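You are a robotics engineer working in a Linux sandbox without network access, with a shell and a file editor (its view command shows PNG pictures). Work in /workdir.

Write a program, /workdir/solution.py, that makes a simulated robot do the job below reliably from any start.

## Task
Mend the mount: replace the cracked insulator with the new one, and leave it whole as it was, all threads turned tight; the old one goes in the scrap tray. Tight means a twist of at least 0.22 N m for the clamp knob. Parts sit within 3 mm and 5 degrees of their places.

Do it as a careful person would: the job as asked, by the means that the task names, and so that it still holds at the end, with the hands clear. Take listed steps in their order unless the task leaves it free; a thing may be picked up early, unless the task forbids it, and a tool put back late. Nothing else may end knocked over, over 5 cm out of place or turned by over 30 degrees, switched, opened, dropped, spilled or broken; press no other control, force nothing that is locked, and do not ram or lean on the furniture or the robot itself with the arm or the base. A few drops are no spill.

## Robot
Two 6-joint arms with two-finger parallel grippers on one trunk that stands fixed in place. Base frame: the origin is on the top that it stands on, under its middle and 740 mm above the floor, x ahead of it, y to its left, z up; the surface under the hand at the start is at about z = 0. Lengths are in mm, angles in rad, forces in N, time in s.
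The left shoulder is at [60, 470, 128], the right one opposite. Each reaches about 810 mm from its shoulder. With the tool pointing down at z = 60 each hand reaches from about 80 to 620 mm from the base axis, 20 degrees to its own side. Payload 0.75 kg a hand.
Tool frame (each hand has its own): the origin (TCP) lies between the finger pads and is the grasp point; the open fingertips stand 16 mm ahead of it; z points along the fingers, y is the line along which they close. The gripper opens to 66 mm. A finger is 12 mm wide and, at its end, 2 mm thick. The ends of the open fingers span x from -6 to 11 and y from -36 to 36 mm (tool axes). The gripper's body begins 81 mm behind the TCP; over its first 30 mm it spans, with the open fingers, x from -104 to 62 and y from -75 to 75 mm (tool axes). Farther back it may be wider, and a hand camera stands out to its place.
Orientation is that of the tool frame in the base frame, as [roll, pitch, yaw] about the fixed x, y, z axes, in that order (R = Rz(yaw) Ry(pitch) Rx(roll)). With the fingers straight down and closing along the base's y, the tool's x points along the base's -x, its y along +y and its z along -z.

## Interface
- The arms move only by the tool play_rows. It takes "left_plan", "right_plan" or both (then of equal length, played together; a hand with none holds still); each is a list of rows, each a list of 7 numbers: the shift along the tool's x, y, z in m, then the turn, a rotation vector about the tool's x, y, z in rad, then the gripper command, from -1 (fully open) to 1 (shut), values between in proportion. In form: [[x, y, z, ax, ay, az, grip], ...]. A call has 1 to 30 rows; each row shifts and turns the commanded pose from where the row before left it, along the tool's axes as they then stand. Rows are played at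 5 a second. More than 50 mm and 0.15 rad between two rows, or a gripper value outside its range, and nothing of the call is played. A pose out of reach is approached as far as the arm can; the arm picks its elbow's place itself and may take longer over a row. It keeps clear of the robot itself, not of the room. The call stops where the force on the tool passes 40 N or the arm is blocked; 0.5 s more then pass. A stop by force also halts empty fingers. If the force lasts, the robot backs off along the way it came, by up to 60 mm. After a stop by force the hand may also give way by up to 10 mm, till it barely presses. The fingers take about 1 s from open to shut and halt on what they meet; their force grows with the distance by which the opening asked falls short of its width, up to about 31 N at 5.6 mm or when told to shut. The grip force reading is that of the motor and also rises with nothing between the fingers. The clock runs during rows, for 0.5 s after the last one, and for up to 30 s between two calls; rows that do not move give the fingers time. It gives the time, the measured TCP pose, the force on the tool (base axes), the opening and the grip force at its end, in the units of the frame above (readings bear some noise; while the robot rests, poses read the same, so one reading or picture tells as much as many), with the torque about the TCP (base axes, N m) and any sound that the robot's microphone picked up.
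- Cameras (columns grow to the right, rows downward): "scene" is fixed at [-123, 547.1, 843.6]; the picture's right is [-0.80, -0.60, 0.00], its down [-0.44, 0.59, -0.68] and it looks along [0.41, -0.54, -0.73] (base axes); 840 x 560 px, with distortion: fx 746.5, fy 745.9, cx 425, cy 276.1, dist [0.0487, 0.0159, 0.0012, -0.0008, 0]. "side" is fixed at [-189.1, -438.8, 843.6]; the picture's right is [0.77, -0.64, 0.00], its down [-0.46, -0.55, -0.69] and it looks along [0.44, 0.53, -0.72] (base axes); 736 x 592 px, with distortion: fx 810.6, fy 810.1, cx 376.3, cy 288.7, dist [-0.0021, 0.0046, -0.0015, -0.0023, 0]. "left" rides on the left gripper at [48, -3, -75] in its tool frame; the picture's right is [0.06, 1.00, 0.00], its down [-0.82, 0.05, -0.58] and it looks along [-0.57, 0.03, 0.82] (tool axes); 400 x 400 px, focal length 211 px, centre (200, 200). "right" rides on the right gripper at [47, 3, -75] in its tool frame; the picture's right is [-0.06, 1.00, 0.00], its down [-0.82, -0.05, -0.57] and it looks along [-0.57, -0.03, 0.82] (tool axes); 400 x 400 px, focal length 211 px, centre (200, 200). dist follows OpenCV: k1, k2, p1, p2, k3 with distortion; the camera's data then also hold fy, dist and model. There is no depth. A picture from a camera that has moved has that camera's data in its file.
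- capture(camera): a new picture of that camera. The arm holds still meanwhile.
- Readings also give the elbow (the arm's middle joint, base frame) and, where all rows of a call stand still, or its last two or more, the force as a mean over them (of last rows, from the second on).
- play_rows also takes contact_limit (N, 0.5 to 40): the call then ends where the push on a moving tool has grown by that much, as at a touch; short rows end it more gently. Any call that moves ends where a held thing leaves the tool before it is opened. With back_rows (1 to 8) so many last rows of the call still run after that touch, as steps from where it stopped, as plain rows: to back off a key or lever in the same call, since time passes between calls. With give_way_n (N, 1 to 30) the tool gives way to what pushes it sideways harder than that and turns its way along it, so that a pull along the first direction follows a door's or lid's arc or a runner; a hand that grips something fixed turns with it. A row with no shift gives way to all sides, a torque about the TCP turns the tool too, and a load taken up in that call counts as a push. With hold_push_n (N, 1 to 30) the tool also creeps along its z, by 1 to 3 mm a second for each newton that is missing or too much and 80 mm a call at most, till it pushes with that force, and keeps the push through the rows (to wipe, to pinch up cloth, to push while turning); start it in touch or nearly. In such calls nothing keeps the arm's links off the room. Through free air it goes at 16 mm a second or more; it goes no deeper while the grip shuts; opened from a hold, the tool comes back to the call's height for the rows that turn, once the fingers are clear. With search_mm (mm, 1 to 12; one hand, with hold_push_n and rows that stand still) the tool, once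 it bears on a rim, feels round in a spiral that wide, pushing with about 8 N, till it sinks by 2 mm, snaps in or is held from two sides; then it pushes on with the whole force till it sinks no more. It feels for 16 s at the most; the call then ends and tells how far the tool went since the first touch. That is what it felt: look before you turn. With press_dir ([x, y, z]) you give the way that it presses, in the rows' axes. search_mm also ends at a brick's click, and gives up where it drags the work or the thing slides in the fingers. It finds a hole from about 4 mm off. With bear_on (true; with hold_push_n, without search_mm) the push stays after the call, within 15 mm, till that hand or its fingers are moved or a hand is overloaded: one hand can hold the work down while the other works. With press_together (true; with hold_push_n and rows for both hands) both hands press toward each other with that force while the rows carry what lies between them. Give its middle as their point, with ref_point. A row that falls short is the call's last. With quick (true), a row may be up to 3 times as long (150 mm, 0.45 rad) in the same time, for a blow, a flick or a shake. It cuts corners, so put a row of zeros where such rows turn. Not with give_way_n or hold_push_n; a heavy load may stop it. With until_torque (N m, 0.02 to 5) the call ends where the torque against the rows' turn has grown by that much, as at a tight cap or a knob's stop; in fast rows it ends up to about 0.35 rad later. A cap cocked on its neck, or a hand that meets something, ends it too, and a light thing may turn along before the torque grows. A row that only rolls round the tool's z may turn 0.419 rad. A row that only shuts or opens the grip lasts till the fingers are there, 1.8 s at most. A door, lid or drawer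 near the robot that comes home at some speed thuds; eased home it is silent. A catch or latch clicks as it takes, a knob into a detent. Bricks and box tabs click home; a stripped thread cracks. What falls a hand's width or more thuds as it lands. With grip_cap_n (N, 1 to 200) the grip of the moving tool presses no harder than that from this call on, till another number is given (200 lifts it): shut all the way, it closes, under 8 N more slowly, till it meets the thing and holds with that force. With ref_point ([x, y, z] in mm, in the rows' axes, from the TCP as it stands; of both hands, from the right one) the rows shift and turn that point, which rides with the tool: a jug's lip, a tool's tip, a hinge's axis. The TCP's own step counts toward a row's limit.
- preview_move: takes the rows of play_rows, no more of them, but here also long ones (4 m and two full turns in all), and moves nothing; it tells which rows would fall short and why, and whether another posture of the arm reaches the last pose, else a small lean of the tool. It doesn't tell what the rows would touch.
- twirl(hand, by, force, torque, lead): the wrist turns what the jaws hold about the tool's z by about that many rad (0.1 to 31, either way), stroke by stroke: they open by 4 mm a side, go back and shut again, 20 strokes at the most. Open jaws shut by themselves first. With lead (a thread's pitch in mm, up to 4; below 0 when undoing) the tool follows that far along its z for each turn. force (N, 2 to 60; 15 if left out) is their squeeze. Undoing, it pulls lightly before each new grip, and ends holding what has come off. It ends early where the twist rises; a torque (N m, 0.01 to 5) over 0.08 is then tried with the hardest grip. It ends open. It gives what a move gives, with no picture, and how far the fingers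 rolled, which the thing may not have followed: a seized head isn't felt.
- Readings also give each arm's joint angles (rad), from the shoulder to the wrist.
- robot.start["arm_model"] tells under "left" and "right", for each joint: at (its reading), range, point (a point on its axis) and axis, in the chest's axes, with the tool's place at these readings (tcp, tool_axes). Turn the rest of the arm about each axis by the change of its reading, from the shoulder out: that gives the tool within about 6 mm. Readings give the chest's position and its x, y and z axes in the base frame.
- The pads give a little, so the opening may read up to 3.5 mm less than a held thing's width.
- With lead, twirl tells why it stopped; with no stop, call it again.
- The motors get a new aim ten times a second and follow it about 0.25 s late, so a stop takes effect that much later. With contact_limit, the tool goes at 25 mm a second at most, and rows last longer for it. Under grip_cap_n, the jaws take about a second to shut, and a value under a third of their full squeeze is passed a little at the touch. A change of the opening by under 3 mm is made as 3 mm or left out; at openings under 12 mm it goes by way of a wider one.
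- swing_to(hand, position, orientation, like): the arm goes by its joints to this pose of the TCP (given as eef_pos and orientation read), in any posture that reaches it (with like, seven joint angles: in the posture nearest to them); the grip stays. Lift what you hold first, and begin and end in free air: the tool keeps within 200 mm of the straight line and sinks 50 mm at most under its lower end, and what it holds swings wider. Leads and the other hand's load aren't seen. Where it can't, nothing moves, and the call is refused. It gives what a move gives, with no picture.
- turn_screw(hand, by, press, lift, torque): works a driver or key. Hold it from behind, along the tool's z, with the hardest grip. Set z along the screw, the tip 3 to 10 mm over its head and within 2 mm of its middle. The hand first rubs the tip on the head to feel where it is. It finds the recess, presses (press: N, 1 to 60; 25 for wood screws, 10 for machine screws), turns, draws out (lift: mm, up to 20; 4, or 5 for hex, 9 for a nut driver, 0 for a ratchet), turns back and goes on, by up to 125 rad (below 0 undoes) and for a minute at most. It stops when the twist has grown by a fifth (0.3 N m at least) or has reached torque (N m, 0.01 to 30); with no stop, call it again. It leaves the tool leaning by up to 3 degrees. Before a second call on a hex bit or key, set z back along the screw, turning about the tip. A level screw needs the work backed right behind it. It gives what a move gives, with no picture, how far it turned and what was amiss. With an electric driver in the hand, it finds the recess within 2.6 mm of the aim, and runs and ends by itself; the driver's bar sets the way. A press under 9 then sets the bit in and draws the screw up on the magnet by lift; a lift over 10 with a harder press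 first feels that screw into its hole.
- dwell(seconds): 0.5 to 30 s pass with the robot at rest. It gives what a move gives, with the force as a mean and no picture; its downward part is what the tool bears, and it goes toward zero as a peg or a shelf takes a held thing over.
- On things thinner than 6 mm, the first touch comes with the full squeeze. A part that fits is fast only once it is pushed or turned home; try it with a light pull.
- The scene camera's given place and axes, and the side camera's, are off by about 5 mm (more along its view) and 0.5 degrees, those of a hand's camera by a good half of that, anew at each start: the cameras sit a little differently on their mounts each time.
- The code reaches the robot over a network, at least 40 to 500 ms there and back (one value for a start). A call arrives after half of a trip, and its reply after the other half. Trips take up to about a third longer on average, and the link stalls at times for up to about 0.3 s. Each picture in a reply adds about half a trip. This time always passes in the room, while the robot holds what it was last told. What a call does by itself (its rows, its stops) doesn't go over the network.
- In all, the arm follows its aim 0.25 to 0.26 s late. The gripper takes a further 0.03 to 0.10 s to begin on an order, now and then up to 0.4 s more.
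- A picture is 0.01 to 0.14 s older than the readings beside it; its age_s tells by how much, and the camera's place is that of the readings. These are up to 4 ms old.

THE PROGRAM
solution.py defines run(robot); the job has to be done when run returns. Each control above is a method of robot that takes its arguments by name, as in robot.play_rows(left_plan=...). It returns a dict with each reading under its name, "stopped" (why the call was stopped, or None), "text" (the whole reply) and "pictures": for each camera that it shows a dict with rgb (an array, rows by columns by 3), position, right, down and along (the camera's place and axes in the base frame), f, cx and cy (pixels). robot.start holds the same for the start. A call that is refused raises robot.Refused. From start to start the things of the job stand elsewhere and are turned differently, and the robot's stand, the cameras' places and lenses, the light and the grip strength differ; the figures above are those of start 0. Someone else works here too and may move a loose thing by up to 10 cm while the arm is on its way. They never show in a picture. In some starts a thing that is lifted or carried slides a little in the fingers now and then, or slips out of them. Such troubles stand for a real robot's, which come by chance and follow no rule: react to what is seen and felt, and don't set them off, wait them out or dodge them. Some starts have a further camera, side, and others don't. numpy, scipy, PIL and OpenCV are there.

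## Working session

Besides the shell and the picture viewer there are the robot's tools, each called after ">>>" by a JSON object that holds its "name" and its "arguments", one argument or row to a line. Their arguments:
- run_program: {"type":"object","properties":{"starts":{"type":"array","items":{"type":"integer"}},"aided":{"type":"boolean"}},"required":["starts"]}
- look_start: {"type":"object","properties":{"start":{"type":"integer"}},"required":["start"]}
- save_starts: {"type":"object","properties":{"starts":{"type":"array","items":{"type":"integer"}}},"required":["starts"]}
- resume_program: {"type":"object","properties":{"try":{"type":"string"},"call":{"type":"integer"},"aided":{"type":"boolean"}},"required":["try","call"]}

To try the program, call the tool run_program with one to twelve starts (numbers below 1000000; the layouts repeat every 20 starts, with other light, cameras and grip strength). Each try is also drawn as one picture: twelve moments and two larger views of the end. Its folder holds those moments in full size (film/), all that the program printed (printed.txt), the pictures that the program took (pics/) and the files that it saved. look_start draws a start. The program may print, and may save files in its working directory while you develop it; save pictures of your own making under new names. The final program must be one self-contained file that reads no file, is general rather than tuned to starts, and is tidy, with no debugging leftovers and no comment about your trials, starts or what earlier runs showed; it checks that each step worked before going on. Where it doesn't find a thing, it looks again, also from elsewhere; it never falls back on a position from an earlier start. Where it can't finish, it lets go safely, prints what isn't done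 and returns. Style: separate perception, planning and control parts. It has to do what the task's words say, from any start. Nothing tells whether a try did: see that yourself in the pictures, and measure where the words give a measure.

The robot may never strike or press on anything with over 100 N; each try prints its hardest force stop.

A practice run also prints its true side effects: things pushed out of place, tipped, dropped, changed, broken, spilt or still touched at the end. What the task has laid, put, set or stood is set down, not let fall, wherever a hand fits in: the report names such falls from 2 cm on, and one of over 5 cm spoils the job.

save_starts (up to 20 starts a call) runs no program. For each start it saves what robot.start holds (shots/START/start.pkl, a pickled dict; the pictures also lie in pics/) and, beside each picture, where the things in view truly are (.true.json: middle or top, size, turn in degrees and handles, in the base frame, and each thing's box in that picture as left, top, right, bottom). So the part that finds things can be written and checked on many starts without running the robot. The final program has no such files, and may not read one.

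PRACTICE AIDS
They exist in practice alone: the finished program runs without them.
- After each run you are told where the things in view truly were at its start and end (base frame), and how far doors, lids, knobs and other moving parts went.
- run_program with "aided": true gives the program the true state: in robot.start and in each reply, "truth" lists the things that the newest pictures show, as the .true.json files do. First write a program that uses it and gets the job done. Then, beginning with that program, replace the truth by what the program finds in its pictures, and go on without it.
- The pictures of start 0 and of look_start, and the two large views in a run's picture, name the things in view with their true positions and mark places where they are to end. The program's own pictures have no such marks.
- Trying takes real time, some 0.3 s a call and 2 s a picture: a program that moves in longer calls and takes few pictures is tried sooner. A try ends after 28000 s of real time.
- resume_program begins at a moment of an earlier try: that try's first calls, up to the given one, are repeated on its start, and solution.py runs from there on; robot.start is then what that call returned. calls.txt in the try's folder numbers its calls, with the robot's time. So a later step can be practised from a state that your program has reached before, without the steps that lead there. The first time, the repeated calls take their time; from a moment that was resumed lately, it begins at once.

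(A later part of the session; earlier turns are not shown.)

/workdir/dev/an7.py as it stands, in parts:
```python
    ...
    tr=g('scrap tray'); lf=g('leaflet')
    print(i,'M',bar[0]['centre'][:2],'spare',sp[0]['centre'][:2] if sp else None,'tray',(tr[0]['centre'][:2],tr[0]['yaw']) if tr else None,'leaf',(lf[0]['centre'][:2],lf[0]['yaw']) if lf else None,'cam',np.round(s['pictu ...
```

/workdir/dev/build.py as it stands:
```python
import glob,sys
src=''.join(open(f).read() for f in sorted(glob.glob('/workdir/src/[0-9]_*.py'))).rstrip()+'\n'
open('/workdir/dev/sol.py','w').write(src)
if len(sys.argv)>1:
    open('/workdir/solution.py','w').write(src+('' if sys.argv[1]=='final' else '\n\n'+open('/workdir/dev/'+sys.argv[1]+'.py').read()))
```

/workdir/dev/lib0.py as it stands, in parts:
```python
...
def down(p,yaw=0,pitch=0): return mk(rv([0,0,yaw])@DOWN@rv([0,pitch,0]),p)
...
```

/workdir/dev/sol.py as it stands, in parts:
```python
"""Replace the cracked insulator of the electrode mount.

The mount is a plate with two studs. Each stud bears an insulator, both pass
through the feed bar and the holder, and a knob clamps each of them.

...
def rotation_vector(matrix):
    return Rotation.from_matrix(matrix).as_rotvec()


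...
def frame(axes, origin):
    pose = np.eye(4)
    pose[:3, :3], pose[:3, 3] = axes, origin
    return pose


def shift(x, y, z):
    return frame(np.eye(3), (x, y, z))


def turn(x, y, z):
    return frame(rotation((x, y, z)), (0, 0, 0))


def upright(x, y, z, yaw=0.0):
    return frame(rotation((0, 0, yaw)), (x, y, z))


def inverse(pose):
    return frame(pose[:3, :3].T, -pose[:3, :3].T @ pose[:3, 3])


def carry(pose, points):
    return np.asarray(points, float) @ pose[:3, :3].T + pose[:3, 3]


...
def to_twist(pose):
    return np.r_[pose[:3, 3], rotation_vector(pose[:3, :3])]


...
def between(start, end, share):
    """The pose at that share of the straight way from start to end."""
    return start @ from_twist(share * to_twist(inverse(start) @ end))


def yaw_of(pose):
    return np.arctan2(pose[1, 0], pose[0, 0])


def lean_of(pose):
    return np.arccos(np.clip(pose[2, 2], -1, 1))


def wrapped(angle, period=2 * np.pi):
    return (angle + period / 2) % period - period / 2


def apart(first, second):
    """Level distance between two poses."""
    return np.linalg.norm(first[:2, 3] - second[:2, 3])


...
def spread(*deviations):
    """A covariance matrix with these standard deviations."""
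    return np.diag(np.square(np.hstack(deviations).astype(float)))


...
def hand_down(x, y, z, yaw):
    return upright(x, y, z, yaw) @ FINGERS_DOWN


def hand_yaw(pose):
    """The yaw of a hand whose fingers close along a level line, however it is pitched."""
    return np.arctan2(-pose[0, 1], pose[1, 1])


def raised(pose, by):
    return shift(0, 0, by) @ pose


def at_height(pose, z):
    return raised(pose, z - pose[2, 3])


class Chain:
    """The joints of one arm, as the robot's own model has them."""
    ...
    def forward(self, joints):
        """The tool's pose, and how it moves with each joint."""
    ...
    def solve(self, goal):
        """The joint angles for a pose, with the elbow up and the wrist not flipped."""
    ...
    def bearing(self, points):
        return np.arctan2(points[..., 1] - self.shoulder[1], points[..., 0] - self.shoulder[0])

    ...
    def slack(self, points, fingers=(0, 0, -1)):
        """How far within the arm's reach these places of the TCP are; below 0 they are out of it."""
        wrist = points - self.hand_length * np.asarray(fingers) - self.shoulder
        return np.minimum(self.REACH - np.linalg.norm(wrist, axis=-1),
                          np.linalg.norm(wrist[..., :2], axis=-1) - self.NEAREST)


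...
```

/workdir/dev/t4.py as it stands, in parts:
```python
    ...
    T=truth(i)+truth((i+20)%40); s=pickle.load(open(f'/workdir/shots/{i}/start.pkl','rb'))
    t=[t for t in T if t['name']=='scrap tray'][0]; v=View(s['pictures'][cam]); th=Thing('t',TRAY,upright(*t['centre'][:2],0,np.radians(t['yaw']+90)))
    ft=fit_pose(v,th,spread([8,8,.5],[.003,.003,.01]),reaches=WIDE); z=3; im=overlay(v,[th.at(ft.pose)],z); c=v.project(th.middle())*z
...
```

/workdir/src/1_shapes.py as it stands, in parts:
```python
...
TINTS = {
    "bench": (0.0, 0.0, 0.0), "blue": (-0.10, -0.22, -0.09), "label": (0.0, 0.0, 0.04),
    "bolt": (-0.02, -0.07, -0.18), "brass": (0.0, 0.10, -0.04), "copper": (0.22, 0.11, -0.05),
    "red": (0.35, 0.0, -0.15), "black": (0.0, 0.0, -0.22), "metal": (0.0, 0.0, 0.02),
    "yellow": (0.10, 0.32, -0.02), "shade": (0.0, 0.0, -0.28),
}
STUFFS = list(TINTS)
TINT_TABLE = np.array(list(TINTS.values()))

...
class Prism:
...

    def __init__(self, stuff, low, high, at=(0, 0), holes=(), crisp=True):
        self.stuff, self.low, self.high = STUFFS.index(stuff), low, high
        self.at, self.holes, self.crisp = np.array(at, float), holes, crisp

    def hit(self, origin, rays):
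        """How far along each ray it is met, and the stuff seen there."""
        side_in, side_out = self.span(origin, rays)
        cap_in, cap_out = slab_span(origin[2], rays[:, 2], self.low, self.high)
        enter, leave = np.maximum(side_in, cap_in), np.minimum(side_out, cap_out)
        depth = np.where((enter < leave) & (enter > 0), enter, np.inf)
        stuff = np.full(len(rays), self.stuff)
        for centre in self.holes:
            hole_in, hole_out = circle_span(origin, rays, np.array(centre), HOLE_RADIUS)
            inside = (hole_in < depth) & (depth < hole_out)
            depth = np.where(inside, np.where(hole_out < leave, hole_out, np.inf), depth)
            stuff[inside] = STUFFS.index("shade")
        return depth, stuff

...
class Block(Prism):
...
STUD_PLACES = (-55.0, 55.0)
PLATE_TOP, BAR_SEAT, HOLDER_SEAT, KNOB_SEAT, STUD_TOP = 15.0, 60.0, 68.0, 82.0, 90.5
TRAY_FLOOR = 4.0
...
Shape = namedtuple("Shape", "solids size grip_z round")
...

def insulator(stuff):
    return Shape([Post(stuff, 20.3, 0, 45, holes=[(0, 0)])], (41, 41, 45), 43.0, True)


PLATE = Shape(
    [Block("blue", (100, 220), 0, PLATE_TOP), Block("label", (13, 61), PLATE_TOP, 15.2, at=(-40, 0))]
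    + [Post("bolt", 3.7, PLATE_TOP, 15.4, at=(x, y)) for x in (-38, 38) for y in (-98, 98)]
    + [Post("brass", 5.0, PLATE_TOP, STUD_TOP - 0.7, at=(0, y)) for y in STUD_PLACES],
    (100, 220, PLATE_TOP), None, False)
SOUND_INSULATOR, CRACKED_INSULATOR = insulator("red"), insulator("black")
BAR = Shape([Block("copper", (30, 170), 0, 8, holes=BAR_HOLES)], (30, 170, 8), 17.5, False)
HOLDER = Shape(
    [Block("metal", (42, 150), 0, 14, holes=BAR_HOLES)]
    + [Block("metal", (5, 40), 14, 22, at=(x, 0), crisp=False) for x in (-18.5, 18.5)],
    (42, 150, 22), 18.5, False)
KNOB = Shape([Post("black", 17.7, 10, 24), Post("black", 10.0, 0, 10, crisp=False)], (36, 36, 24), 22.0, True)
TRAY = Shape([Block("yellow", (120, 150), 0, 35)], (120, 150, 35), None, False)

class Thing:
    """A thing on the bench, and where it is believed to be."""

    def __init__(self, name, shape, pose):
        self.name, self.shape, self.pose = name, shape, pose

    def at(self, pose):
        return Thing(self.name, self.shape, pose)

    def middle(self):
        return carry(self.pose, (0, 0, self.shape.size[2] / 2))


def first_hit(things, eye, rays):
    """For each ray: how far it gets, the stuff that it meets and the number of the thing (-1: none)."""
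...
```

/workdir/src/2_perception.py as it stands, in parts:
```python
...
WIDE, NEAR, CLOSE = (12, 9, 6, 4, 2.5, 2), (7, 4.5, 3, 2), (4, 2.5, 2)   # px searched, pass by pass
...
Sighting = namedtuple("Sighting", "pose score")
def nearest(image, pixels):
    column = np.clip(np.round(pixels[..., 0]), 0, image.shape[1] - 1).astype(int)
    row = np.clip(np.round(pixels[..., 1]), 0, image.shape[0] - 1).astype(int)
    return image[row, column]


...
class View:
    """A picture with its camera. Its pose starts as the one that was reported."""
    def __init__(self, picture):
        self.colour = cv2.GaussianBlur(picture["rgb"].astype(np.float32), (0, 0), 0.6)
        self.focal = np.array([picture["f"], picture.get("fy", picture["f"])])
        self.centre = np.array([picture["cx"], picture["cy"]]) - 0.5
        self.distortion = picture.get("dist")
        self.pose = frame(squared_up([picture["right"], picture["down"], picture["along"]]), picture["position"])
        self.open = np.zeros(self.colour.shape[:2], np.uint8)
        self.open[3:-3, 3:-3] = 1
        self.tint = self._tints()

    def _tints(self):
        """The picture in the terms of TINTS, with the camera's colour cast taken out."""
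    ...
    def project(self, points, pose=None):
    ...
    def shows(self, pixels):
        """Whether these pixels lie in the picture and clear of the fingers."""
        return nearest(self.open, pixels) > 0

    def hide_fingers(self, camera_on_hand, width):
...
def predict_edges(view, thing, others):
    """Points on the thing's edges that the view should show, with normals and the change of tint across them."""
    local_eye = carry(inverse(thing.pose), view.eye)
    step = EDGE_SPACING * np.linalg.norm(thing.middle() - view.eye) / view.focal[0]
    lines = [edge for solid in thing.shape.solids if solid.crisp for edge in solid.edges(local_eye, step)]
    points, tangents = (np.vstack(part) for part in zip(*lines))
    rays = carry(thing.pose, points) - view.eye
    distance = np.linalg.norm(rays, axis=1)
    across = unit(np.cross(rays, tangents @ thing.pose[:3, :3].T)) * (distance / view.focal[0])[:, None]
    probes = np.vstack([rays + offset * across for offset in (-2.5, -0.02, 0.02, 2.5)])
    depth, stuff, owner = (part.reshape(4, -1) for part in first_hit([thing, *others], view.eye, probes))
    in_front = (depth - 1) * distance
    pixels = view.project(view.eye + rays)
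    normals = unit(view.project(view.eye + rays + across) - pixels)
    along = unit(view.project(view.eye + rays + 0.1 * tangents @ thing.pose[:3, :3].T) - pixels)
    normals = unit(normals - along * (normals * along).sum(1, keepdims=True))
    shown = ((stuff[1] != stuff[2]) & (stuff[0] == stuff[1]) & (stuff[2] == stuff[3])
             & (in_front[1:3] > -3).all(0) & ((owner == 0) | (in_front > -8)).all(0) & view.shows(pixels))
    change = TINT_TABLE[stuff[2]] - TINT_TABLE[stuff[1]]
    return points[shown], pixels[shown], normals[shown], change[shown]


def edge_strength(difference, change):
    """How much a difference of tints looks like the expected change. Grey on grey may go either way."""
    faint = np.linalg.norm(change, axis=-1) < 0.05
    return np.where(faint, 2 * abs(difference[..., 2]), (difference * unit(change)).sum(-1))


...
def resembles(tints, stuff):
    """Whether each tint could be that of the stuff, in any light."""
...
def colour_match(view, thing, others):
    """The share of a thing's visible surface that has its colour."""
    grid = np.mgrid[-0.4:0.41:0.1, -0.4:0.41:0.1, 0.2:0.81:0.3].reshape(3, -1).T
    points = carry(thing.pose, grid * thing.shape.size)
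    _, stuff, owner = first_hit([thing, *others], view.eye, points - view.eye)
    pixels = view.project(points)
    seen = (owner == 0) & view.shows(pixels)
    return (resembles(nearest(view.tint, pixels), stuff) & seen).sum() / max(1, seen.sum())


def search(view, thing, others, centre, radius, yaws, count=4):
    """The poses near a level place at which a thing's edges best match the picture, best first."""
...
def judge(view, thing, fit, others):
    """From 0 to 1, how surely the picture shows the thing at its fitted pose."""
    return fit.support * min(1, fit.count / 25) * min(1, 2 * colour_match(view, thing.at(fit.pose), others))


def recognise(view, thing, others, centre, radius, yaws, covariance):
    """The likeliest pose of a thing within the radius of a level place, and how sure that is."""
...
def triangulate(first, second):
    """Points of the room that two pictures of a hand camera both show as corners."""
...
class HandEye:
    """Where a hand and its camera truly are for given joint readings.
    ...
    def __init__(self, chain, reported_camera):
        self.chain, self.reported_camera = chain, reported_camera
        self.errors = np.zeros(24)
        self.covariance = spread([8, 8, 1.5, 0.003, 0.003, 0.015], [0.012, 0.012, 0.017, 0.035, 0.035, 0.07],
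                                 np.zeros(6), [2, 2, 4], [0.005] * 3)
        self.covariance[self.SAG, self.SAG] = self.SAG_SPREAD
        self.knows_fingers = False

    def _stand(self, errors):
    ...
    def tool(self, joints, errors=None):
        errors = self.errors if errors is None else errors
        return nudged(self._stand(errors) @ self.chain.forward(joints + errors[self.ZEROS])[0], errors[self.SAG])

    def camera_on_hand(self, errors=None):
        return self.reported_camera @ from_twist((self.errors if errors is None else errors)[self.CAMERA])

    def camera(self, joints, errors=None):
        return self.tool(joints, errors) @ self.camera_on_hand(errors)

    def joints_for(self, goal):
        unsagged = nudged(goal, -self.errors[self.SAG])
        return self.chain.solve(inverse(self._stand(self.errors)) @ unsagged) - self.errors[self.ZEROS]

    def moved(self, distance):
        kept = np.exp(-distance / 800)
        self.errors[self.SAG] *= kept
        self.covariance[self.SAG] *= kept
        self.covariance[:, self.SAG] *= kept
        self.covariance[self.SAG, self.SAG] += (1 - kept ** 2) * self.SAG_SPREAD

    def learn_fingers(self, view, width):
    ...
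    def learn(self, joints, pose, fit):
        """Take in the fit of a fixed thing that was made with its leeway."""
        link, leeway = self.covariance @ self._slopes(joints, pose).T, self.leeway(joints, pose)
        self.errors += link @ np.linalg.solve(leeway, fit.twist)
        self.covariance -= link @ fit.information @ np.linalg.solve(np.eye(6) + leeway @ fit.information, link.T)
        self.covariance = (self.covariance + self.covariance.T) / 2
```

View /workdir/v/m.png

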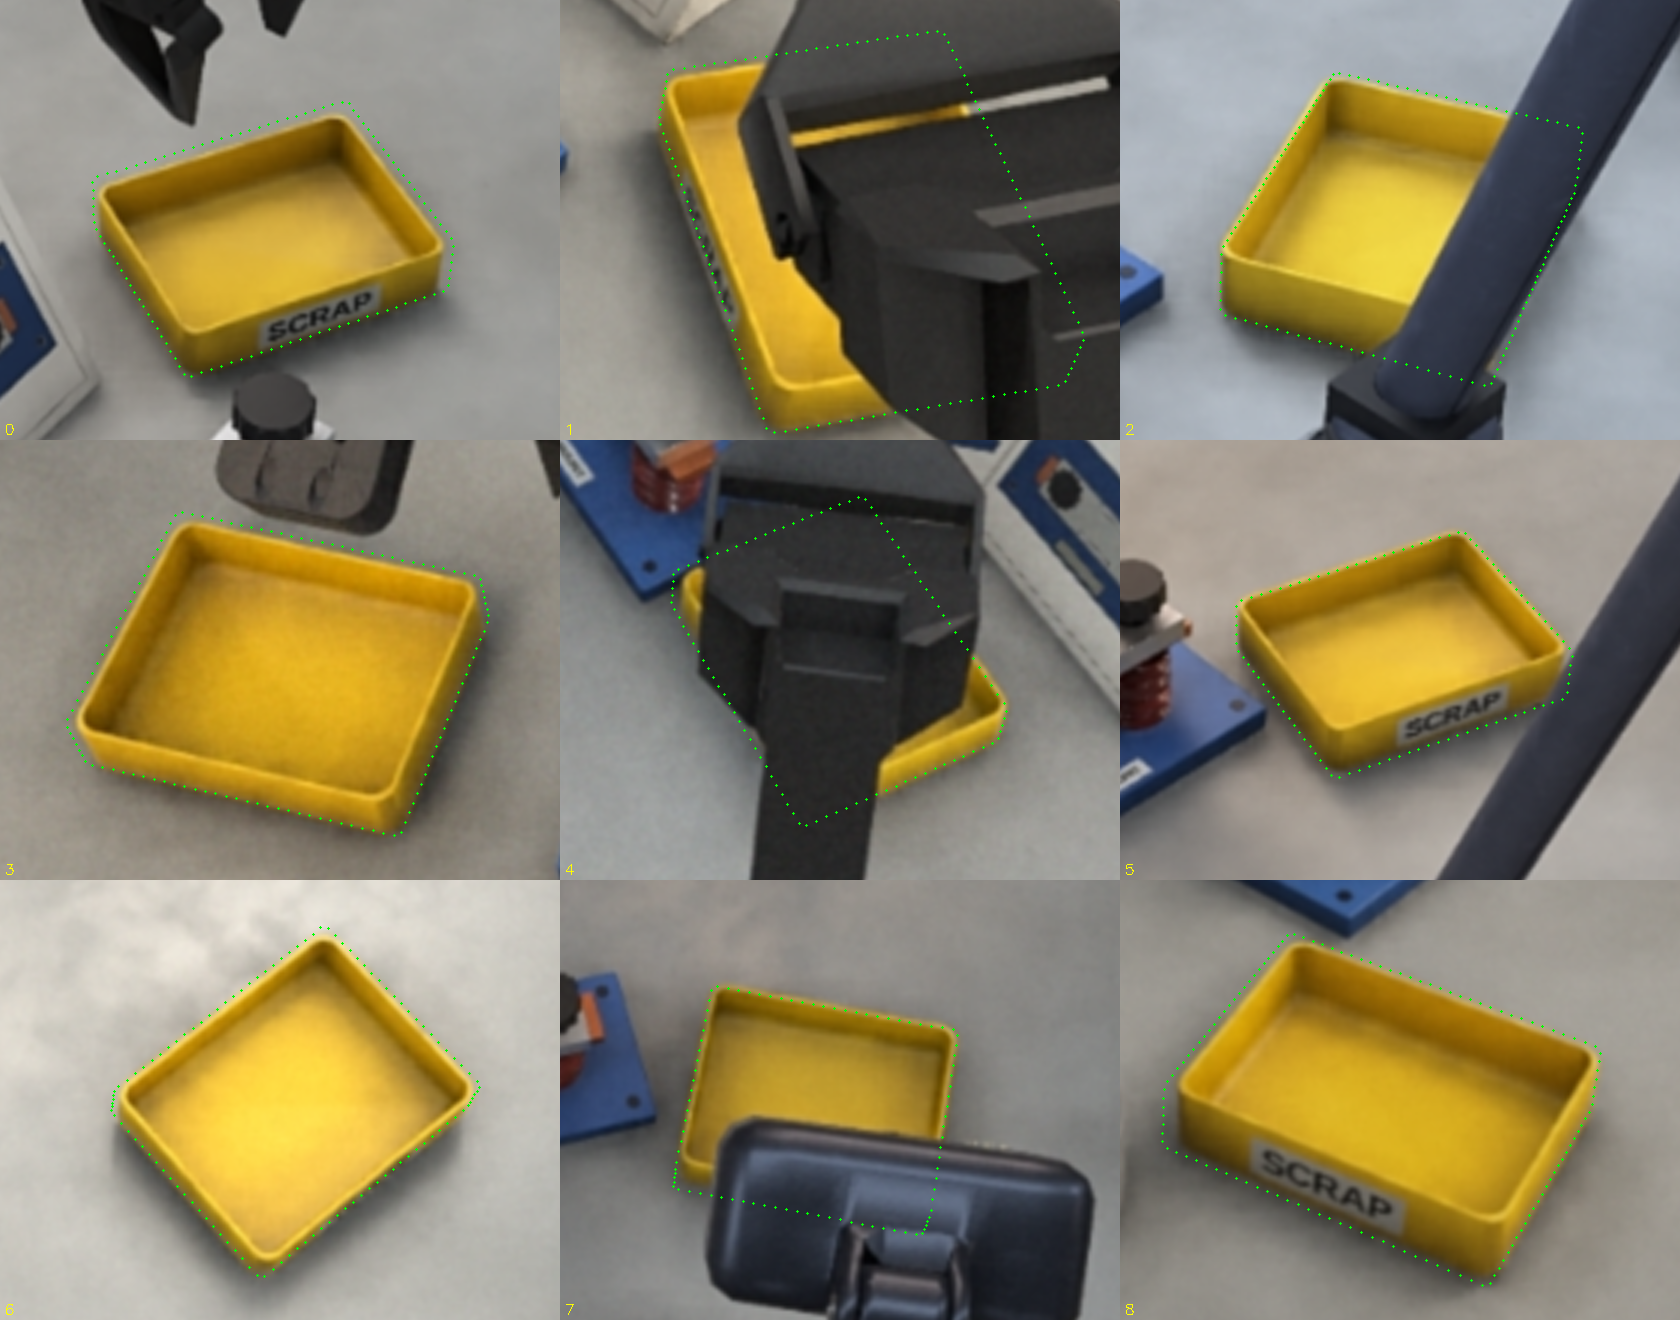

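```bash
cd /workdir; python - <<'E'
p='src/1_shapes.py'; s=open(p).read()
s=s.replace('TRAY = Shape([Block("yellow", (120, 150), 0, 35)], (120, 150, 35), None, False)','TRAY = Shape([Block("yellow", (117, 147), 0, 34.5)], (120, 150, 35), None, False)')
s=s.replace('''"shade": (0.0, 0.0, -0.28),
}
STUFFS = list(TINTS)
''','''"shade": (0.0, 0.0, -0.28), "glaze": (0.0, 0.0, 0.0),
}
STUFFS = list(TINTS)
GLAZE = STUFFS.index("glaze")   # mirrors the lamps, so it may have any tint
''')
s=s.replace('''at=(0, 0), holes=(), crisp=True):
        self.stuff, self.low, self.high = STUFFS.index(stuff), low, high
''','''at=(0, 0), holes=(), crisp=True, ends=None):
        self.stuff, self.ends, self.low, self.high = STUFFS.index(stuff), STUFFS.index(ends or stuff), low, high
''')
s=s.replace("stuff = np.full(len(rays), self.stuff)","stuff = np.where(cap_in > side_in, self.ends, self.stuff)")
s=s.replace("holes=[(0, 0)])], (41","holes=[(0, 0)], ends=\"glaze\")], (41")
s=s.replace('''    def __init__(self, name, shape, pose):
        self.name, self.shape, self.pose = name, shape, pose
''','''    def __init__(self, name, shape, pose=None):
        self.name, self.shape, self.pose = name, shape, np.eye(4) if pose is None else pose
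        self.mounted = False
''')
open(p,'w').write(s)
p='src/2_perception.py'; s=open(p).read()
s=s.replace('''    change = TINT_TABLE[stuff[2]] - TINT_TABLE[stuff[1]]
''','''    change = (TINT_TABLE[stuff[2]] - TINT_TABLE[stuff[1]]) * (stuff[1:3] != GLAZE).all(0)[:, None]
''')
s=s.replace('''Grey on grey may go either way."""''','''If none is expected, any will do."""''')
s=s.replace("np.where(faint, 2 * abs(difference[..., 2]),","np.where(faint, np.linalg.norm(difference * (0.5, 0.5, 2), axis=-1),")
s=s.replace("seen = (owner == 0) & view.shows(pixels)","seen = (owner == 0) & (stuff != GLAZE) & view.shows(pixels)")
s=s.replace('''    return (resembles(nearest(view.tint, pixels), stuff) & seen).sum() / max(1, seen.sum())''','''    return ((resembles(nearest(view.tint, pixels), stuff) & seen).sum() + 1) / (seen.sum() + 1)''')
open(p,'w').write(s)
E
cat > src/3_observer.py <<'E'
SURE = 0.55           # score from which a thing counts as seen
BENCH_MIDDLE, BENCH_RADIUS = np.array([180.0, 0.0]), 450.0


def loose_spread(thing, level=6.0):
    """How far a thing that stands on the bench may be from where it seems to be."""
    return spread([level, level, 1.2], [0.008, 0.008, 0.001 if thing.shape.round else 0.012 * level])


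def all_yaws(thing):
    return [0.0] if thing.shape.round else np.arange(0, np.pi, np.pi / 24)


class Observer:
    """What is known of the bench, kept up to date from pictures. The mount's plate anchors all poses."""

    def __init__(self, robot):
        self.robot = robot
        self.plate = None
        self.things = []
        self.relief = np.zeros((0, 3))   # points on tall things of unknown shape

    def without(self, *things):
        return [thing for thing in self.things if thing not in things]

    def fixed_views(self):
        """New pictures of the fixed cameras, shifted to agree with the mount where they show it."""
        views = [View(self.robot.capture(camera=name)["pictures"][name])
                 for name in ("scene", "side") if name in self.robot.start["pictures"]]
        for view in views if self.plate else []:
            fit = fit_pose(view, self.plate, spread([9, 9, 0.5], [0.002, 0.002, 0.01]),
                           riders=self.without(self.plate), reaches=WIDE)
            if fit.support > 0.4:
                view.pose = self.plate.pose @ inverse(fit.pose) @ view.pose
        return views

    def look(self, arm):
        """A picture of the hand's camera. It corrects where the hand is, and where its load is."""
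        view = View(self.robot.capture(camera=arm.side)["pictures"][arm.side])
        eye = arm.hand_eye
        arm.joints = arm.chain.solve(view.pose @ inverse(eye.reported_camera))
        if not eye.knows_fingers and arm.load is None and arm.width > 60:
            eye.learn_fingers(view, arm.width)
        view.hide_fingers(eye.camera_on_hand(), arm.width)
        view.pose = eye.camera(arm.joints)
        view.shows_mount = self.plate is not None and self._take_bearings(arm, view)
        view.shows_load = arm.load is not None and self._measure_load(arm, view)
        return view

    def _take_bearings(self, arm, view):
        eye, plate = arm.hand_eye, self.plate
        held = [arm.load.at(arm.pose @ arm.grasp)] if arm.load else []
        riders = self.without(plate, arm.load)
        leeway = eye.leeway(arm.joints, plate.pose)
        doubt = np.sqrt(np.trace(leeway[:3, :3])) * view.focal[0] / np.linalg.norm(plate.middle() - view.eye)
        starts = [None]
        if doubt > 6 and not eye.knows_mount:
            starts += search(view, plate, held, plate.pose[:2, 3], 60, np.radians(np.arange(-9, 10, 3)))
        fits = [fit_pose(view, plate, leeway, held, riders, WIDE if doubt > 2 else NEAR, start) for start in starts]
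        fit = max(fits, key=lambda fit: fit.count * fit.support)
        if fit.support < 0.6 or fit.count < (25 if eye.knows_mount else 100):
            return False
        eye.learn(arm.joints, plate.pose, fit)
        view.pose = eye.camera(arm.joints)
        return True

    def _measure_load(self, arm, view):
        held, others = arm.load.at(arm.pose @ arm.grasp), self.without(arm.load)
        axes = np.kron(np.eye(2), arm.grasp[:3, :3].T)
        for slide, pitch, reaches in ((1.0, 0.015, CLOSE), (4.0, 0.06, WIDE)):
            twist = 0.001 if held.shape.round else 0.02
            leeway = axes @ spread([slide, 0.7, slide], [0.012, pitch, twist]) @ axes.T
            fit = fit_pose(view, held, leeway, others, reaches=reaches)
            if fit.support > (0.8 if reaches is CLOSE else SURE):
                arm.grasp = inverse(arm.pose) @ fit.pose
                return True
        return False

    def confirm(self, view, thing, level=6.0):
        """Whether the picture shows a thing about where it is believed to be. If so, its pose is corrected."""
        others = self.without(thing)
        fit = fit_pose(view, thing, loose_spread(thing, level), others, reaches=WIDE if level > 3 else NEAR)
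        if judge(view, thing, fit, others) < SURE:
            return False
        thing.pose = fit.pose
        return True

    def spot(self, views, thing, centre=BENCH_MIDDLE, radius=BENCH_RADIUS):
        """Whether one of the pictures shows a thing anywhere within the radius. If so, its pose is noted."""
        others, standing = self.without(thing), thing.at(np.eye(4))
        sightings = [recognise(view, standing, others, centre, radius, all_yaws(thing), loose_spread(thing))
                     for view in views]
        best = max(sightings, key=lambda sighting: sighting.score)
        if best.score < SURE:
            return False
        thing.pose = best.pose
        if thing not in self.things:
            self.things.append(thing)
        return True

    def spot_mount(self, views, parts):
        """Look for the mount, which has these parts at these seats, and note it and them."""
        plate, best = Thing("mount", PLATE), Sighting(None, 0.0)
        leeway = spread([6, 6, 0.3], [0.001, 0.001, 0.08])
        for view in views:
            for pose in search(view, plate, [], BENCH_MIDDLE, 300, all_yaws(plate)):
                for turned in (pose, pose @ turn(0, 0, np.pi)):
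                    riders = [part.at(turned @ seat) for part, seat in parts.items()]
                    fit = fit_pose(view, plate.at(turned), leeway, riders=riders)
                    riders = [part.at(fit.pose @ seat) for part, seat in parts.items()]
                    best = max(best, Sighting(fit.pose, judge(view, plate, fit, riders)), key=lambda s: s.score)
            if best.score > 0.7:
                break
        if best.score < 0.45:
            return False
        plate.pose = upright(*best.pose[:2, 3], 0, yaw_of(best.pose))
        for part, seat in parts.items():
            part.pose, part.mounted = plate.pose @ seat, True
        self.plate, self.things = plate, [plate, *parts]
        return True

    def add_relief(self, first, second):
        points = triangulate(first, second)
        on_mount = (abs(carry(inverse(self.plate.pose), points)) < (65, 125, 135)).all(1)
        self.relief = np.vstack([self.relief, points[(points[:, 2] > 65) & (points[:, 2] < 300) & ~on_mount]])

    def redness(self, view, thing):
        """The share of an insulator's visible side that is red."""
        return colour_match(view, Thing(thing.name, SOUND_INSULATOR, thing.pose), self.without(thing))

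    def looks_bare(self, view, thing, pose):
        """Whether the bench is bare where the thing is to stand, as far as the picture shows it."""
        grid = np.mgrid[-0.5:0.51:0.1, -0.5:0.51:0.1, 0:1].reshape(3, -1).T
        points = carry(pose, grid * np.add(thing.shape.size, 16))
        pixels = view.project(points)
        seen = view.shows(pixels) & (first_hit(self.things, view.eye, points - view.eye)[2] < 0)
        tints = nearest(view.tint, pixels)
        strange = (np.linalg.norm(tints[:, :2], axis=1) > 0.12) | (tints[:, 2] < -0.17)
        return (strange & seen).sum() <= 3 + 0.1 * seen.sum()


E
cat > src/4_planning.py <<'E'
# =============================================================================
# Planning
# =============================================================================

OPEN = 66.0
LOOKOUT_HEIGHT = 250.0


def sheet(x_span, y_span, z, step=9.0):
    """Points that cover a rectangle."""
    xs, ys = (np.linspace(low, high, 2 + int((high - low) / step)) for low, high in (x_span, y_span))
    return np.array([(x, y, z) for x in xs for y in ys])


def hand_points(width=OPEN):
    """Points of the hand's underside in the tool frame: fingers from the tips up, camera and body."""
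    half = width / 2
    finger = np.vstack([sheet((-6, 11), (half, half + 3), 16), sheet((-10, 13), (half, half + 10), 0),
                        sheet((-14, 15), (half, half + 17), -16), sheet((-24, 24), (half, half + 30), -44)])
    return np.vstack([finger, finger * (1, -1, 1), sheet((30, 78), (-26, 26), -58, 18),
                      sheet((-104, 62), (-75, 75), -77, 24)])


def foot_points(shape):
    across, along, _ = shape.size
    points = sheet((-across / 2, across / 2), (-along / 2, along / 2), 0)
    return points[np.linalg.norm(points, axis=1) <= across / 2 + 2] if shape.round else points


def usual_grasp(shape):
    """The pose of a thing in the tool frame when it is held from above by its middle."""
    return inverse(hand_down(0, 0, shape.grip_z, np.pi / 2))


class Terrain:
    """How high things stand on the bench, cell by cell, and the same widened by some margins."""

    CELL, CORNER, CELLS = 4.0, np.array([-200.0, -660.0]), (240, 330)
    MARGINS = (0, 4, 8, 16, 28)
    STEEPEST = 1.8   # a tall thing of unknown shape is taken to spread at this slope below its points

    def __init__(self, things, relief, shoulders):
        cells = self.CORNER + self.CELL * np.moveaxis(np.indices(self.CELLS), 0, -1)
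        height = np.zeros(self.CELLS)
        for thing in things:
            near = np.linalg.norm(cells - thing.middle()[:2], axis=-1) < max(thing.shape.size)
            sky = thing.middle() + (0, 0, 1e5)
            depth = first_hit([thing], sky, np.c_[cells[near], np.zeros(near.sum())] - sky)[0]
            height[near] = np.maximum(height[near], (1 - np.minimum(depth, 1)) * sky[2])
        for x, y, z in np.unique(np.round(relief / 15), axis=0) * 15:
            height = np.maximum(height, z - self.STEEPEST * np.hypot(cells[..., 0] - x, cells[..., 1] - y))
        robot_parts = [((0, 0), 50, 110), ((-10, 0), 30, 1000)] + [(place[:2], 115, 130) for place in shoulders]
        for centre, radius, top in robot_parts:
            height = np.maximum(height, top * (np.linalg.norm(cells - centre, axis=-1) < radius))
        self.heights = {}
        for margin in self.MARGINS:
            disc = cv2.getStructuringElement(cv2.MORPH_ELLIPSE, (1 + 2 * int(margin / self.CELL),) * 2)
            self.heights[margin] = cv2.dilate(height, disc)

    def overlap(self, points, margin):
        """How far a set of points (the last but one axis) would have to rise to be clear with this margin."""
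        cells = np.clip(np.round((points[..., :2] - self.CORNER) / self.CELL).astype(int), 0, np.subtract(self.CELLS, 1))
        return (self.heights[margin][cells[..., 0], cells[..., 1]] - np.maximum(points[..., 2], 0)).max(-1)

    def room(self, points):
        """The widest margin with which a set of points is clear; below 0 if it is not clear at all."""
        return np.max([np.where(self.overlap(points, margin) < 1, margin, -20) for margin in self.MARGINS], axis=0)


def can_take(chain, pose):
    """Whether the arm can put its hand at this pose."""
    place = pose[:3, 3]
    return chain.slack(place, pose[:3, 2]) > 0 and abs(chain.spin(place, hand_yaw(pose))) < chain.MOST_SPIN


def can_work_at(chain, place):
    """Whether the arm can pick at this level place, and lift what it picked."""
    return min(chain.slack(np.r_[place[:2], z]) for z in (20, 140)) > 0


def plan_turn(terrain, chain, shape, pose, grasp, facing):
    """Of the poses at which a thing looks the same, the one that leaves the hand the most room.

    Among equals, it is the one at which the hand's yaw is nearest to facing. Gives the hand's pose.
    """
    turns = np.arange(0, 2 * np.pi, np.pi / 12 if shape.round else np.pi)
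    hands = [hand for hand in (pose @ turn(0, 0, angle) @ inverse(grasp) for angle in turns) if can_take(chain, hand)]
    points = hand_points()
    return max(hands, default=None,
               key=lambda hand: min(terrain.room(carry(hand, points)), 16) - 2 * abs(wrapped(hand_yaw(hand) - facing)))


def plan_spot(terrain, chains, shape, near, shunned):
    """A free place for a thing that all these arms can work at, as the pose of the hand that sets it down.

    Shunned tells for level places what it costs to take them.
    """
    places = np.mgrid[50:430:12.0, -380:381:12.0, shape.grip_z:shape.grip_z + 1].reshape(3, -1).T
    for chain in chains:
        places = places[(chain.slack(places) > 0) & (chain.slack(places * (1, 1, 0) + (0, 0, 125)) > 0)]
    cost = np.linalg.norm(places[:, :2] - near, axis=1) + shunned(places)
    points = np.vstack([hand_points(), carry(usual_grasp(shape), foot_points(shape))])
    best = (np.inf, None)
    for yaw in np.arange(-np.pi, np.pi, np.pi / 6):
        room = terrain.room(carry(hand_down(0, 0, 0, yaw), points) + places[:, None])
        spin = np.max([abs(chain.spin(places, yaw)) for chain in chains], axis=0)
        total = np.where((room >= 4) & (spin < Chain.MOST_SPIN - 0.2), cost + 12 * (28 - room) + 10 * spin, np.inf)
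        if len(total) and total.min() < best[0]:
            best = (total.min(), hand_down(*places[total.argmin()], yaw))
    return best[1]


def plan_crossing(terrain, chain, start, goal, points):
    """The least height to which the hand has to rise at both ends to swing these points clear of everything."""
    for height in np.arange(min(start[2, 3], goal[2, 3]), 330, 10):
        ends = [at_height(pose, max(pose[2, 3], height)) for pose in (start, goal)]
        if height > min(start[2, 3], goal[2, 3]) and min(chain.slack(end[:3, 3], end[:3, 2]) for end in ends) < -8:
            return None
        path = [chain.forward(joints)[0] for joints in np.linspace(*(chain.solve(end) for end in ends), 40)]
        if terrain.overlap(np.vstack([carry(raised(pose, -14), points) for pose in path]), 8) <= 0:
            return height
    return None


def plan_stroke(terrain, chain, place):
    """The least and the greatest yaw between which the hand can roll freely at a knob."""
    yaws = chain.bearing(place) + np.arange(-2.7, 2.71, 0.15)
    points = np.array([carry(hand_down(*place, yaw), hand_points(54)) for yaw in yaws])
    runs, count = ndimage.label(terrain.overlap(points, 16) <= 0)
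    if not count:
        return None
    free = yaws[runs == 1 + np.bincount(runs)[1:].argmax()]
    return free[0], free[-1]


def plan_lookouts(terrain, chain, place, height=LOOKOUT_HEIGHT):
    """Poses from which the hand's camera sees a level place, each from another side."""
    points, poses = hand_points(), []
    for yaw in chain.bearing(place) + np.radians([0, 50, -50, 100, -100, 150, -150]):
        for distance in np.array([0.7, 0.45, 0.95]) * height:
            pose = hand_down(*(place[:2] - distance * np.array([np.cos(yaw), np.sin(yaw)])), height, yaw)
            if can_take(chain, pose) and terrain.room(carry(raised(pose, -20), points)) >= 16:
                poses.append(pose)
                break
    return poses


E
cat > src/5_control.py <<'E'
# =============================================================================
# Control
# =============================================================================

class Setback(Exception):
    """A step went wrong and may be tried again."""


class Failure(Exception):
    """The job cannot go on."""


class Arm:
    """One arm with soft joints. Its commands make up for their sag and friction."""

    FRICTION = np.array([2, 10, 3, 2, 3.5, 3]) * 1e-3   # how far each joint may trail before it moves

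    def __init__(self, robot, side):
        self.robot, self.side = robot, side
        start = robot.start
        self.chain = Chain(start["arm_model"][side], np.array(start["chest position"]))
        self.command = self._read(start)
        self.hand_eye = HandEye(self.chain, inverse(self.command) @ View(start["pictures"][side]).pose)
        self.home = hand_down(self.chain.shoulder[0] + 215, self.chain.shoulder[1], 305, 0)
        self.sag = np.zeros(6)
        self.opening = OPEN
        self.load, self.grasp = None, None

    @property
    def pose(self):
        return self.hand_eye.tool(self.joints)

    def _read(self, reply):
        self.reply = reply
        self.width = reply[self.side + "_width"]
        axes = Rotation.from_euler("xyz", reply[self.side + "_orientation"]).as_matrix()
        pose = frame(axes, reply[self.side + "_eef_pos"])
        self.joints = self.chain.solve(pose)
        return pose

    def _play(self, poses, free=True, **limits):
        """Send the command through these poses, a row each. Gives why it was stopped, if it was."""
        joints_before, stopped = self.joints, None
        for first in range(0, len(poses), 30):
            rows = []
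            for pose in poses[first:first + 30]:
                step = to_twist(inverse(self.command) @ pose) / (1000, 1000, 1000, 1, 1, 1)
                rows.append([*step.tolist(), float(1 - 2 * self.opening / OPEN)])
                self.command = pose
            reply = self.robot.play_rows(**{self.side + "_plan": rows}, **limits)
            measured, stopped = self._read(reply), reply["stopped"]
            if "commanded pose is now" in reply["text"]:
                self.command, free = measured, False
                stopped = stopped or "a row fell short"
            if stopped:
                break
        change = self.joints - joints_before
        self.hand_eye.moved(abs(change) @ (400, 400, 300, 150, 150, 30))
        if free and not stopped:
            lag = self.chain.solve(self.command) - self.joints
            self.sag = np.where(abs(change) > 0.004, lag - self.FRICTION * np.sign(change),
                                np.clip(self.sag, lag - self.FRICTION, lag + self.FRICTION))
        if self.load:
            self.load.pose = self.pose @ self.grasp
        return stopped

    def _command_for(self, goal):
        joints = self.hand_eye.joints_for(goal)
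        return joints + self.sag + self.FRICTION * np.clip((joints - self.joints) / 0.002, -1, 1)

    def aim(self, goal, step=20.0, free=True, **limits):
        """One straight move. Free is false where the hand is to meet something."""
        target = self.chain.forward(self._command_for(goal))[0]
        way = to_twist(inverse(self.command) @ target)
        count = 1 + int(max(np.linalg.norm(way[:3]) / step, np.linalg.norm(way[3:]) / 0.12))
        poses = [between(self.command, target, (row + 1) / count) for row in range(count)]
        return self._play(poses + [target] * (1 if free else 2), free, **limits)

    def swing(self, goal):
        """One move through free air, with all joints turning evenly."""
        start, end = self.chain.solve(self.command), self._command_for(goal)
        coarse = [self.chain.forward(joints)[0] for joints in np.linspace(start, end, 21)]
        steps = np.array([to_twist(inverse(a) @ b) for a, b in zip(coarse, coarse[1:])])
        count = 1 + int(20 * max(np.linalg.norm(steps[:, :3], axis=1).max() / 25,
                                 np.linalg.norm(steps[:, 3:], axis=1).max() / 0.13))
        poses = [self.chain.forward(joints)[0] for joints in np.linspace(start, end, count + 1)[1:]]
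        return self._play(poses + poses[-1:])

    def is_at(self, goal, level, height):
        pose = self.pose
        angle = np.linalg.norm(rotation_vector(goal[:3, :3] @ pose[:3, :3].T))
        return apart(pose, goal) < level and abs(pose[2, 3] - goal[2, 3]) < height and angle < 0.015 * level

    def reach(self, goal, level=0.6, height=1.5, step=20.0):
        """Go straight to a pose in free air, and correct till the hand is within these distances of it."""
        for _ in range(5):
            if self.is_at(goal, level, height):
                break
            stopped = self.aim(goal, step)
            if stopped:
                raise Setback(f"the {self.side} hand was stopped: {stopped}")

    def relax(self):
        """Stop pushing or pulling."""
        target = self.chain.forward(self.joints + self.sag)[0]
        self._play([between(self.command, target, 0.5), target], free=False)

    def set_opening(self, opening):
        self.opening = opening
        self._play([self.command] * 4, free=False)

    def roll(self, angle, step=0.4, lead=0.0, **limits):
        """Turn the hand about its fingers' line, anticlockwise as seen from above; it rises by lead a turn."""
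        count = 1 + int(abs(angle) / step)
        angles = np.linspace(0, angle, count + 1)[1:]
        return self._play([self.command @ shift(0, 0, -lead * a / (2 * np.pi)) @ turn(0, 0, -a) for a in angles],
                          free=False, **limits)

    def holds(self, shape):
        return abs(self.width - shape.size[0]) < 4.5


E
cat > src/6_job.py <<'E'
# =============================================================================
# The job
# =============================================================================

THREAD_PITCH = 1.5
TIGHTENING_TORQUE = 0.35
ATTEMPTS = 5


class Workshop:
    """The two arms at the bench, and the skills that the job is made of."""

    def __init__(self, robot):
        self.arms = [Arm(robot, "left"), Arm(robot, "right")]
        self.observer = Observer(robot)
        self.look = self.observer.look
        self.busy = None

    # ---- getting about

    def terrain(self, *without):
        return Terrain(self.observer.without(*without), self.observer.relief, [arm.chain.shoulder for arm in self.arms])

    def arms_for(self, place):
        """The arms that can work at a level place, the nearer one first."""
        able = [arm for arm in self.arms if can_work_at(arm.chain, place)]
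        return sorted(able, key=lambda arm: np.linalg.norm(arm.chain.shoulder[:2] - place[:2]) - 30 * (arm is self.busy))

    def travel(self, arm, goal, level=2.0, height=3.0):
        """Take the hand up, across and down to a pose, with the other arm out of the way."""
        if self.busy not in (arm, None):
            self.withdraw()
        self.busy = arm
        points = hand_points(arm.width)
        if arm.load:
            points = np.vstack([points, carry(arm.grasp, foot_points(arm.load.shape))])
        crossing = plan_crossing(self.terrain(arm.load), arm.chain, arm.pose, goal, points)
        if crossing is None:
            raise Setback(f"the {arm.side} hand has no free way")
        if arm.pose[2, 3] < crossing - 3:
            arm.reach(at_height(arm.pose, crossing), 4, 5, step=12)
        stopped = arm.swing(at_height(goal, max(goal[2, 3], crossing)))
        if stopped:
            raise Setback(f"the {arm.side} hand was stopped: {stopped}")
        arm.reach(goal, level, height)
        self.check_load(arm)

    def withdraw(self):
        if self.busy:
            self.travel(self.busy, self.busy.home, 15, 15)
            self.busy = None

    # ---- finding things

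    def survey(self, parts):
        """Find the mount, let each arm take its bearings from it, and map what stands tall on the bench."""
        for arm in self.arms:
            self.look(arm)
            arm.swing(arm.home)
        if not self.observer.spot_mount(self.observer.fixed_views(), parts):
            raise Failure("the mount was not found")
        views = []
        for arm in self.arms[::-1]:
            for lookout in plan_lookouts(self.terrain(), arm.chain, self.observer.plate.middle())[:4]:
                self.travel(arm, lookout, 10, 10)
                views.append(self.look(arm))
                if arm.hand_eye.knows_mount and arm.hand_eye.knows_fingers:
                    break
            if not arm.hand_eye.knows_mount:
                raise Failure(f"the {arm.side} hand's camera does not find the mount")
            for y in (90, 160):
                self.travel(arm, hand_down(170, y * np.sign(arm.chain.shoulder[1]), LOOKOUT_HEIGHT, 0), 10, 10)
                views.append(self.look(arm))
            self.observer.add_relief(*views[-2:])
        return views

    def find(self, thing):
        """Look for a thing round its last known place, then all over the bench."""
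        if thing in self.observer.things:
            place = thing.middle()
            for arm in self.arms_for(place)[:1]:
                for lookout in plan_lookouts(self.terrain(), arm.chain, place, 200)[:3]:
                    self.travel(arm, lookout, 10, 10)
                    if self.observer.spot([self.look(arm)], thing, place[:2], 160):
                        return
        self.withdraw()
        if self.observer.spot(self.observer.fixed_views(), thing):
            return
        raise Failure(f"the {thing.name} was not found")

    # ---- picking and putting

    def check_load(self, arm):
        if arm.load and not arm.holds(arm.load.shape):
            raise Setback(f"the {arm.load.name} slipped out of the fingers")

    def facing(self, arm, place):
        """The hand's yaw at which its camera has the most of the mount before it."""
        way = self.observer.plate.middle()[:2] - place[:2]
        return np.arctan2(way[1], way[0]) if np.linalg.norm(way) > 20 else arm.chain.bearing(place)

    def shut_on(self, arm, thing):
        arm.set_opening(0)
        if not arm.holds(thing.shape):
            raise Setback(f"the fingers missed the {thing.name}")
        grasp = inverse(arm.pose) @ thing.pose
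        grasp[1, 3] = 0
        arm.load, arm.grasp = thing, grasp

    def pick(self, arm, thing):
        """Take a thing from the bench, or off the studs, and lift it clear."""
        shape, observer = thing.shape, self.observer
        top = STUD_TOP if thing.mounted else thing.pose[2, 3] + shape.size[2]

        def grip_pose():
            facing = self.facing(arm, thing.middle()) if hover is None else hand_yaw(hover)
            pose = plan_turn(self.terrain(thing), arm.chain, shape, thing.pose, usual_grasp(shape), facing)
            if pose is None:
                raise Setback(f"the {thing.name} is out of the {arm.side} arm's reach")
            return pose

        hover = None
        hover = at_height(grip_pose(), top + 45)
        self.travel(arm, hover)
        view = self.look(arm)
        if not (thing.mounted or observer.confirm(view, thing)):
            raise Setback(f"the {thing.name} is not where it was")
        grip = grip_pose()
        arm.reach(at_height(grip, top + 30), 2, 4)
        arm.reach(raised(grip, 3), 1.5, 2, step=10)
        view = self.look(arm)
        if not (thing.mounted or observer.confirm(view, thing, 2.0)):
            raise Setback(f"the {thing.name} is not between the fingers")
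        arm.reach(grip_pose(), 0.7, 1.2)
        self.shut_on(arm, thing)
        self.lift(arm, STUD_TOP + 15 if thing.mounted else thing.pose[2, 3] + 25)

    def lift(self, arm, foot_height):
        thing = arm.load
        arm.reach(raised(arm.pose, foot_height - thing.pose[2, 3]), 4, 5, step=7)
        thing.mounted = False
        self.check_load(arm)
        self.look(arm)

    def let_go(self, arm):
        thing = arm.load
        arm.relax()
        arm.load = None
        arm.set_opening(min(OPEN, thing.shape.size[0] + 14))
        arm.opening = OPEN
        arm.reach(at_height(arm.pose, thing.pose[2, 3] + thing.shape.size[2] + 45), 4, 6, step=10)

    def set_down(self, arm, pose):
        """Lower the load onto its place from right above it, and let go."""
        thing = arm.load
        arm.reach(raised(pose, 10) @ inverse(arm.grasp), 1.5, 2, step=10)
        self.check_load(arm)
        arm.aim(raised(pose, -2.5) @ inverse(arm.grasp), step=4, free=False)
        if thing.pose[2, 3] > pose[2, 3] + 6:
            raise Setback(f"something is under the {thing.name}")
        self.let_go(arm)
        thing.pose = at_height(thing.pose, max(thing.pose[2, 3], pose[2, 3] - 1))
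        if not self.observer.confirm(self.look(arm), thing, 4.0):
            raise Setback(f"the {thing.name} does not stand where it was put")

    def park(self, arm, for_both=False):
        """Set the load down on a free spot of the bench, if asked on one that both arms reach."""
        thing, refused = arm.load, []

        def shunned(places):
            shared = np.min([other.chain.slack(places) for other in self.arms], axis=0) > -30
            near_refused = sum(np.linalg.norm(places - place, axis=1) < 90 for place in refused)
            return 150 * shared * (not for_both) + 1000 * near_refused

        for _ in range(ATTEMPTS):
            chains = [other.chain for other in self.arms if for_both or other is arm]
            hand = plan_spot(self.terrain(thing), chains, thing.shape, thing.middle()[:2], shunned)
            if hand is None:
                break
            pose = hand @ usual_grasp(thing.shape)
            self.travel(arm, self.hand_for(arm, raised(pose, 70), hand_yaw(hand)))
            if self.observer.looks_bare(self.look(arm), thing, pose):
                return self.set_down(arm, self.hand_for(arm, pose, hand_yaw(hand)) @ arm.grasp)
            refused.append(hand[:3, 3])
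        raise Failure(f"there is no free spot for the {thing.name}")

    def hand_for(self, arm, pose, yaw):
        """The hand's pose that has the load at this pose, or turned so that it looks the same, nearest to a yaw."""
        angle = wrapped(yaw - hand_yaw(pose @ inverse(arm.grasp)))
        return pose @ turn(0, 0, angle if arm.load.shape.round else np.pi * np.round(angle / np.pi)) @ inverse(arm.grasp)

    def fetch(self, thing, place):
        """Pick a thing with an arm that can take it to a place; if there is none, pass it over on the bench."""
        takers, bringers = self.arms_for(thing.middle()), self.arms_for(place)
        if not (takers and bringers):
            raise Failure(f"the {thing.name} or its place is out of reach")
        both = [arm for arm in bringers if arm in takers]
        if not both:
            self.pick(takers[0], thing)
            self.park(takers[0], for_both=True)
        arm = (both or bringers)[0]
        self.pick(arm, thing)
        return arm

    # ---- on the studs

    def line_up(self, arm, seat, yaw, gap):
        """Hold the load over its seat, with its foot this far above the studs."""
        above = at_height(seat, STUD_TOP + gap)
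        for _ in range(4):
            arm.reach(self.hand_for(arm, above, yaw), 0.5, 1.2, step=8)
            self.check_load(arm)
            view = self.look(arm)
            if view.shows_load and arm.is_at(self.hand_for(arm, above, yaw), 0.6, 1.5):
                break

    def put_on(self, thing, seat):
        """Thread a part onto the studs and lower it to its seat."""
        arm = self.fetch(thing, seat[:3, 3])
        hand = plan_turn(self.terrain(thing), arm.chain, thing.shape, seat, arm.grasp, self.facing(arm, seat[:3, 3]))
        yaw = hand_yaw(hand)
        self.travel(arm, self.hand_for(arm, at_height(seat, STUD_TOP + 30), yaw))
        self.look(arm)
        for _ in range(ATTEMPTS):
            self.line_up(arm, seat, yaw, 5)
            arm.aim(self.hand_for(arm, at_height(seat, STUD_TOP - 6), yaw), step=3, free=False)
            self.check_load(arm)
            self.look(arm)
            if thing.pose[2, 3] < STUD_TOP - 3 and lean_of(thing.pose) < 0.05:
                break
        else:
            raise Setback(f"the {thing.name} does not go onto the studs")
        arm.aim(self.hand_for(arm, raised(seat, -2), yaw), step=5, free=False)
        if thing.pose[2, 3] > seat[2, 3] + 3:
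            raise Setback(f"the {thing.name} does not go down to its seat")
        self.let_go(arm)
        thing.pose, thing.mounted = seat, True

    def follows_pull(self, arm):
        """Pull lightly at the knob in the fingers. It stays if its thread holds."""
        before = arm.pose
        arm.aim(raised(before, 7), step=8, free=False)
        if arm.pose[2, 3] > before[2, 3] + 3.5:
            return True
        arm.relax()
        return False

    def stroke_range(self, arm, knob, seat):
        yaws = plan_stroke(self.terrain(knob), arm.chain, seat[:3, 3] + (0, 0, KNOB.grip_z))
        if yaws is None or yaws[1] - yaws[0] < 1:
            raise Failure(f"there is no room to turn the {knob.name}")
        return yaws

    def unscrew(self, arm, knob):
        """Turn a knob till it comes off its stud, and lift it."""
        first, last = self.stroke_range(arm, knob, knob.pose)
        self.travel(arm, hand_down(*knob.pose[:2, 3], knob.pose[2, 3] + 60, first))
        self.look(arm)
        for _ in range(int(60 / (last - first))):
            arm.reach(hand_down(*knob.pose[:2, 3], knob.pose[2, 3] + KNOB.grip_z, first), 0.8, 1.5, step=10)
            self.shut_on(arm, knob)
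            arm.load, pose = None, knob.pose
            arm.roll(last - first, lead=THREAD_PITCH)
            knob.pose = at_height(pose, min(STUD_TOP, pose[2, 3] + THREAD_PITCH * (last - first) / (2 * np.pi)))
            arm.grasp = inverse(arm.pose) @ upright(*arm.pose[:2, 3], knob.pose[2, 3])
            if self.follows_pull(arm):
                arm.load = knob
                knob.pose = arm.pose @ arm.grasp
                return self.lift(arm, STUD_TOP + 20)
            arm.set_opening(52)
            arm.roll(first - last)
        raise Failure(f"the {knob.name} does not come off")

    def screw_on(self, knob, seat):
        """Start a knob on its stud and turn it tight."""
        arm = self.fetch(knob, seat[:3, 3])
        last, first = self.stroke_range(arm, knob, seat)
        self.travel(arm, self.hand_for(arm, at_height(seat, STUD_TOP + 30), first))
        self.look(arm)
        for _ in range(ATTEMPTS):
            self.line_up(arm, seat, first, 4)
            arm.aim(self.hand_for(arm, at_height(seat, STUD_TOP - 3), first), step=3, free=False)
            arm.roll(last - first, 0.25, THREAD_PITCH)
            self.check_load(arm)
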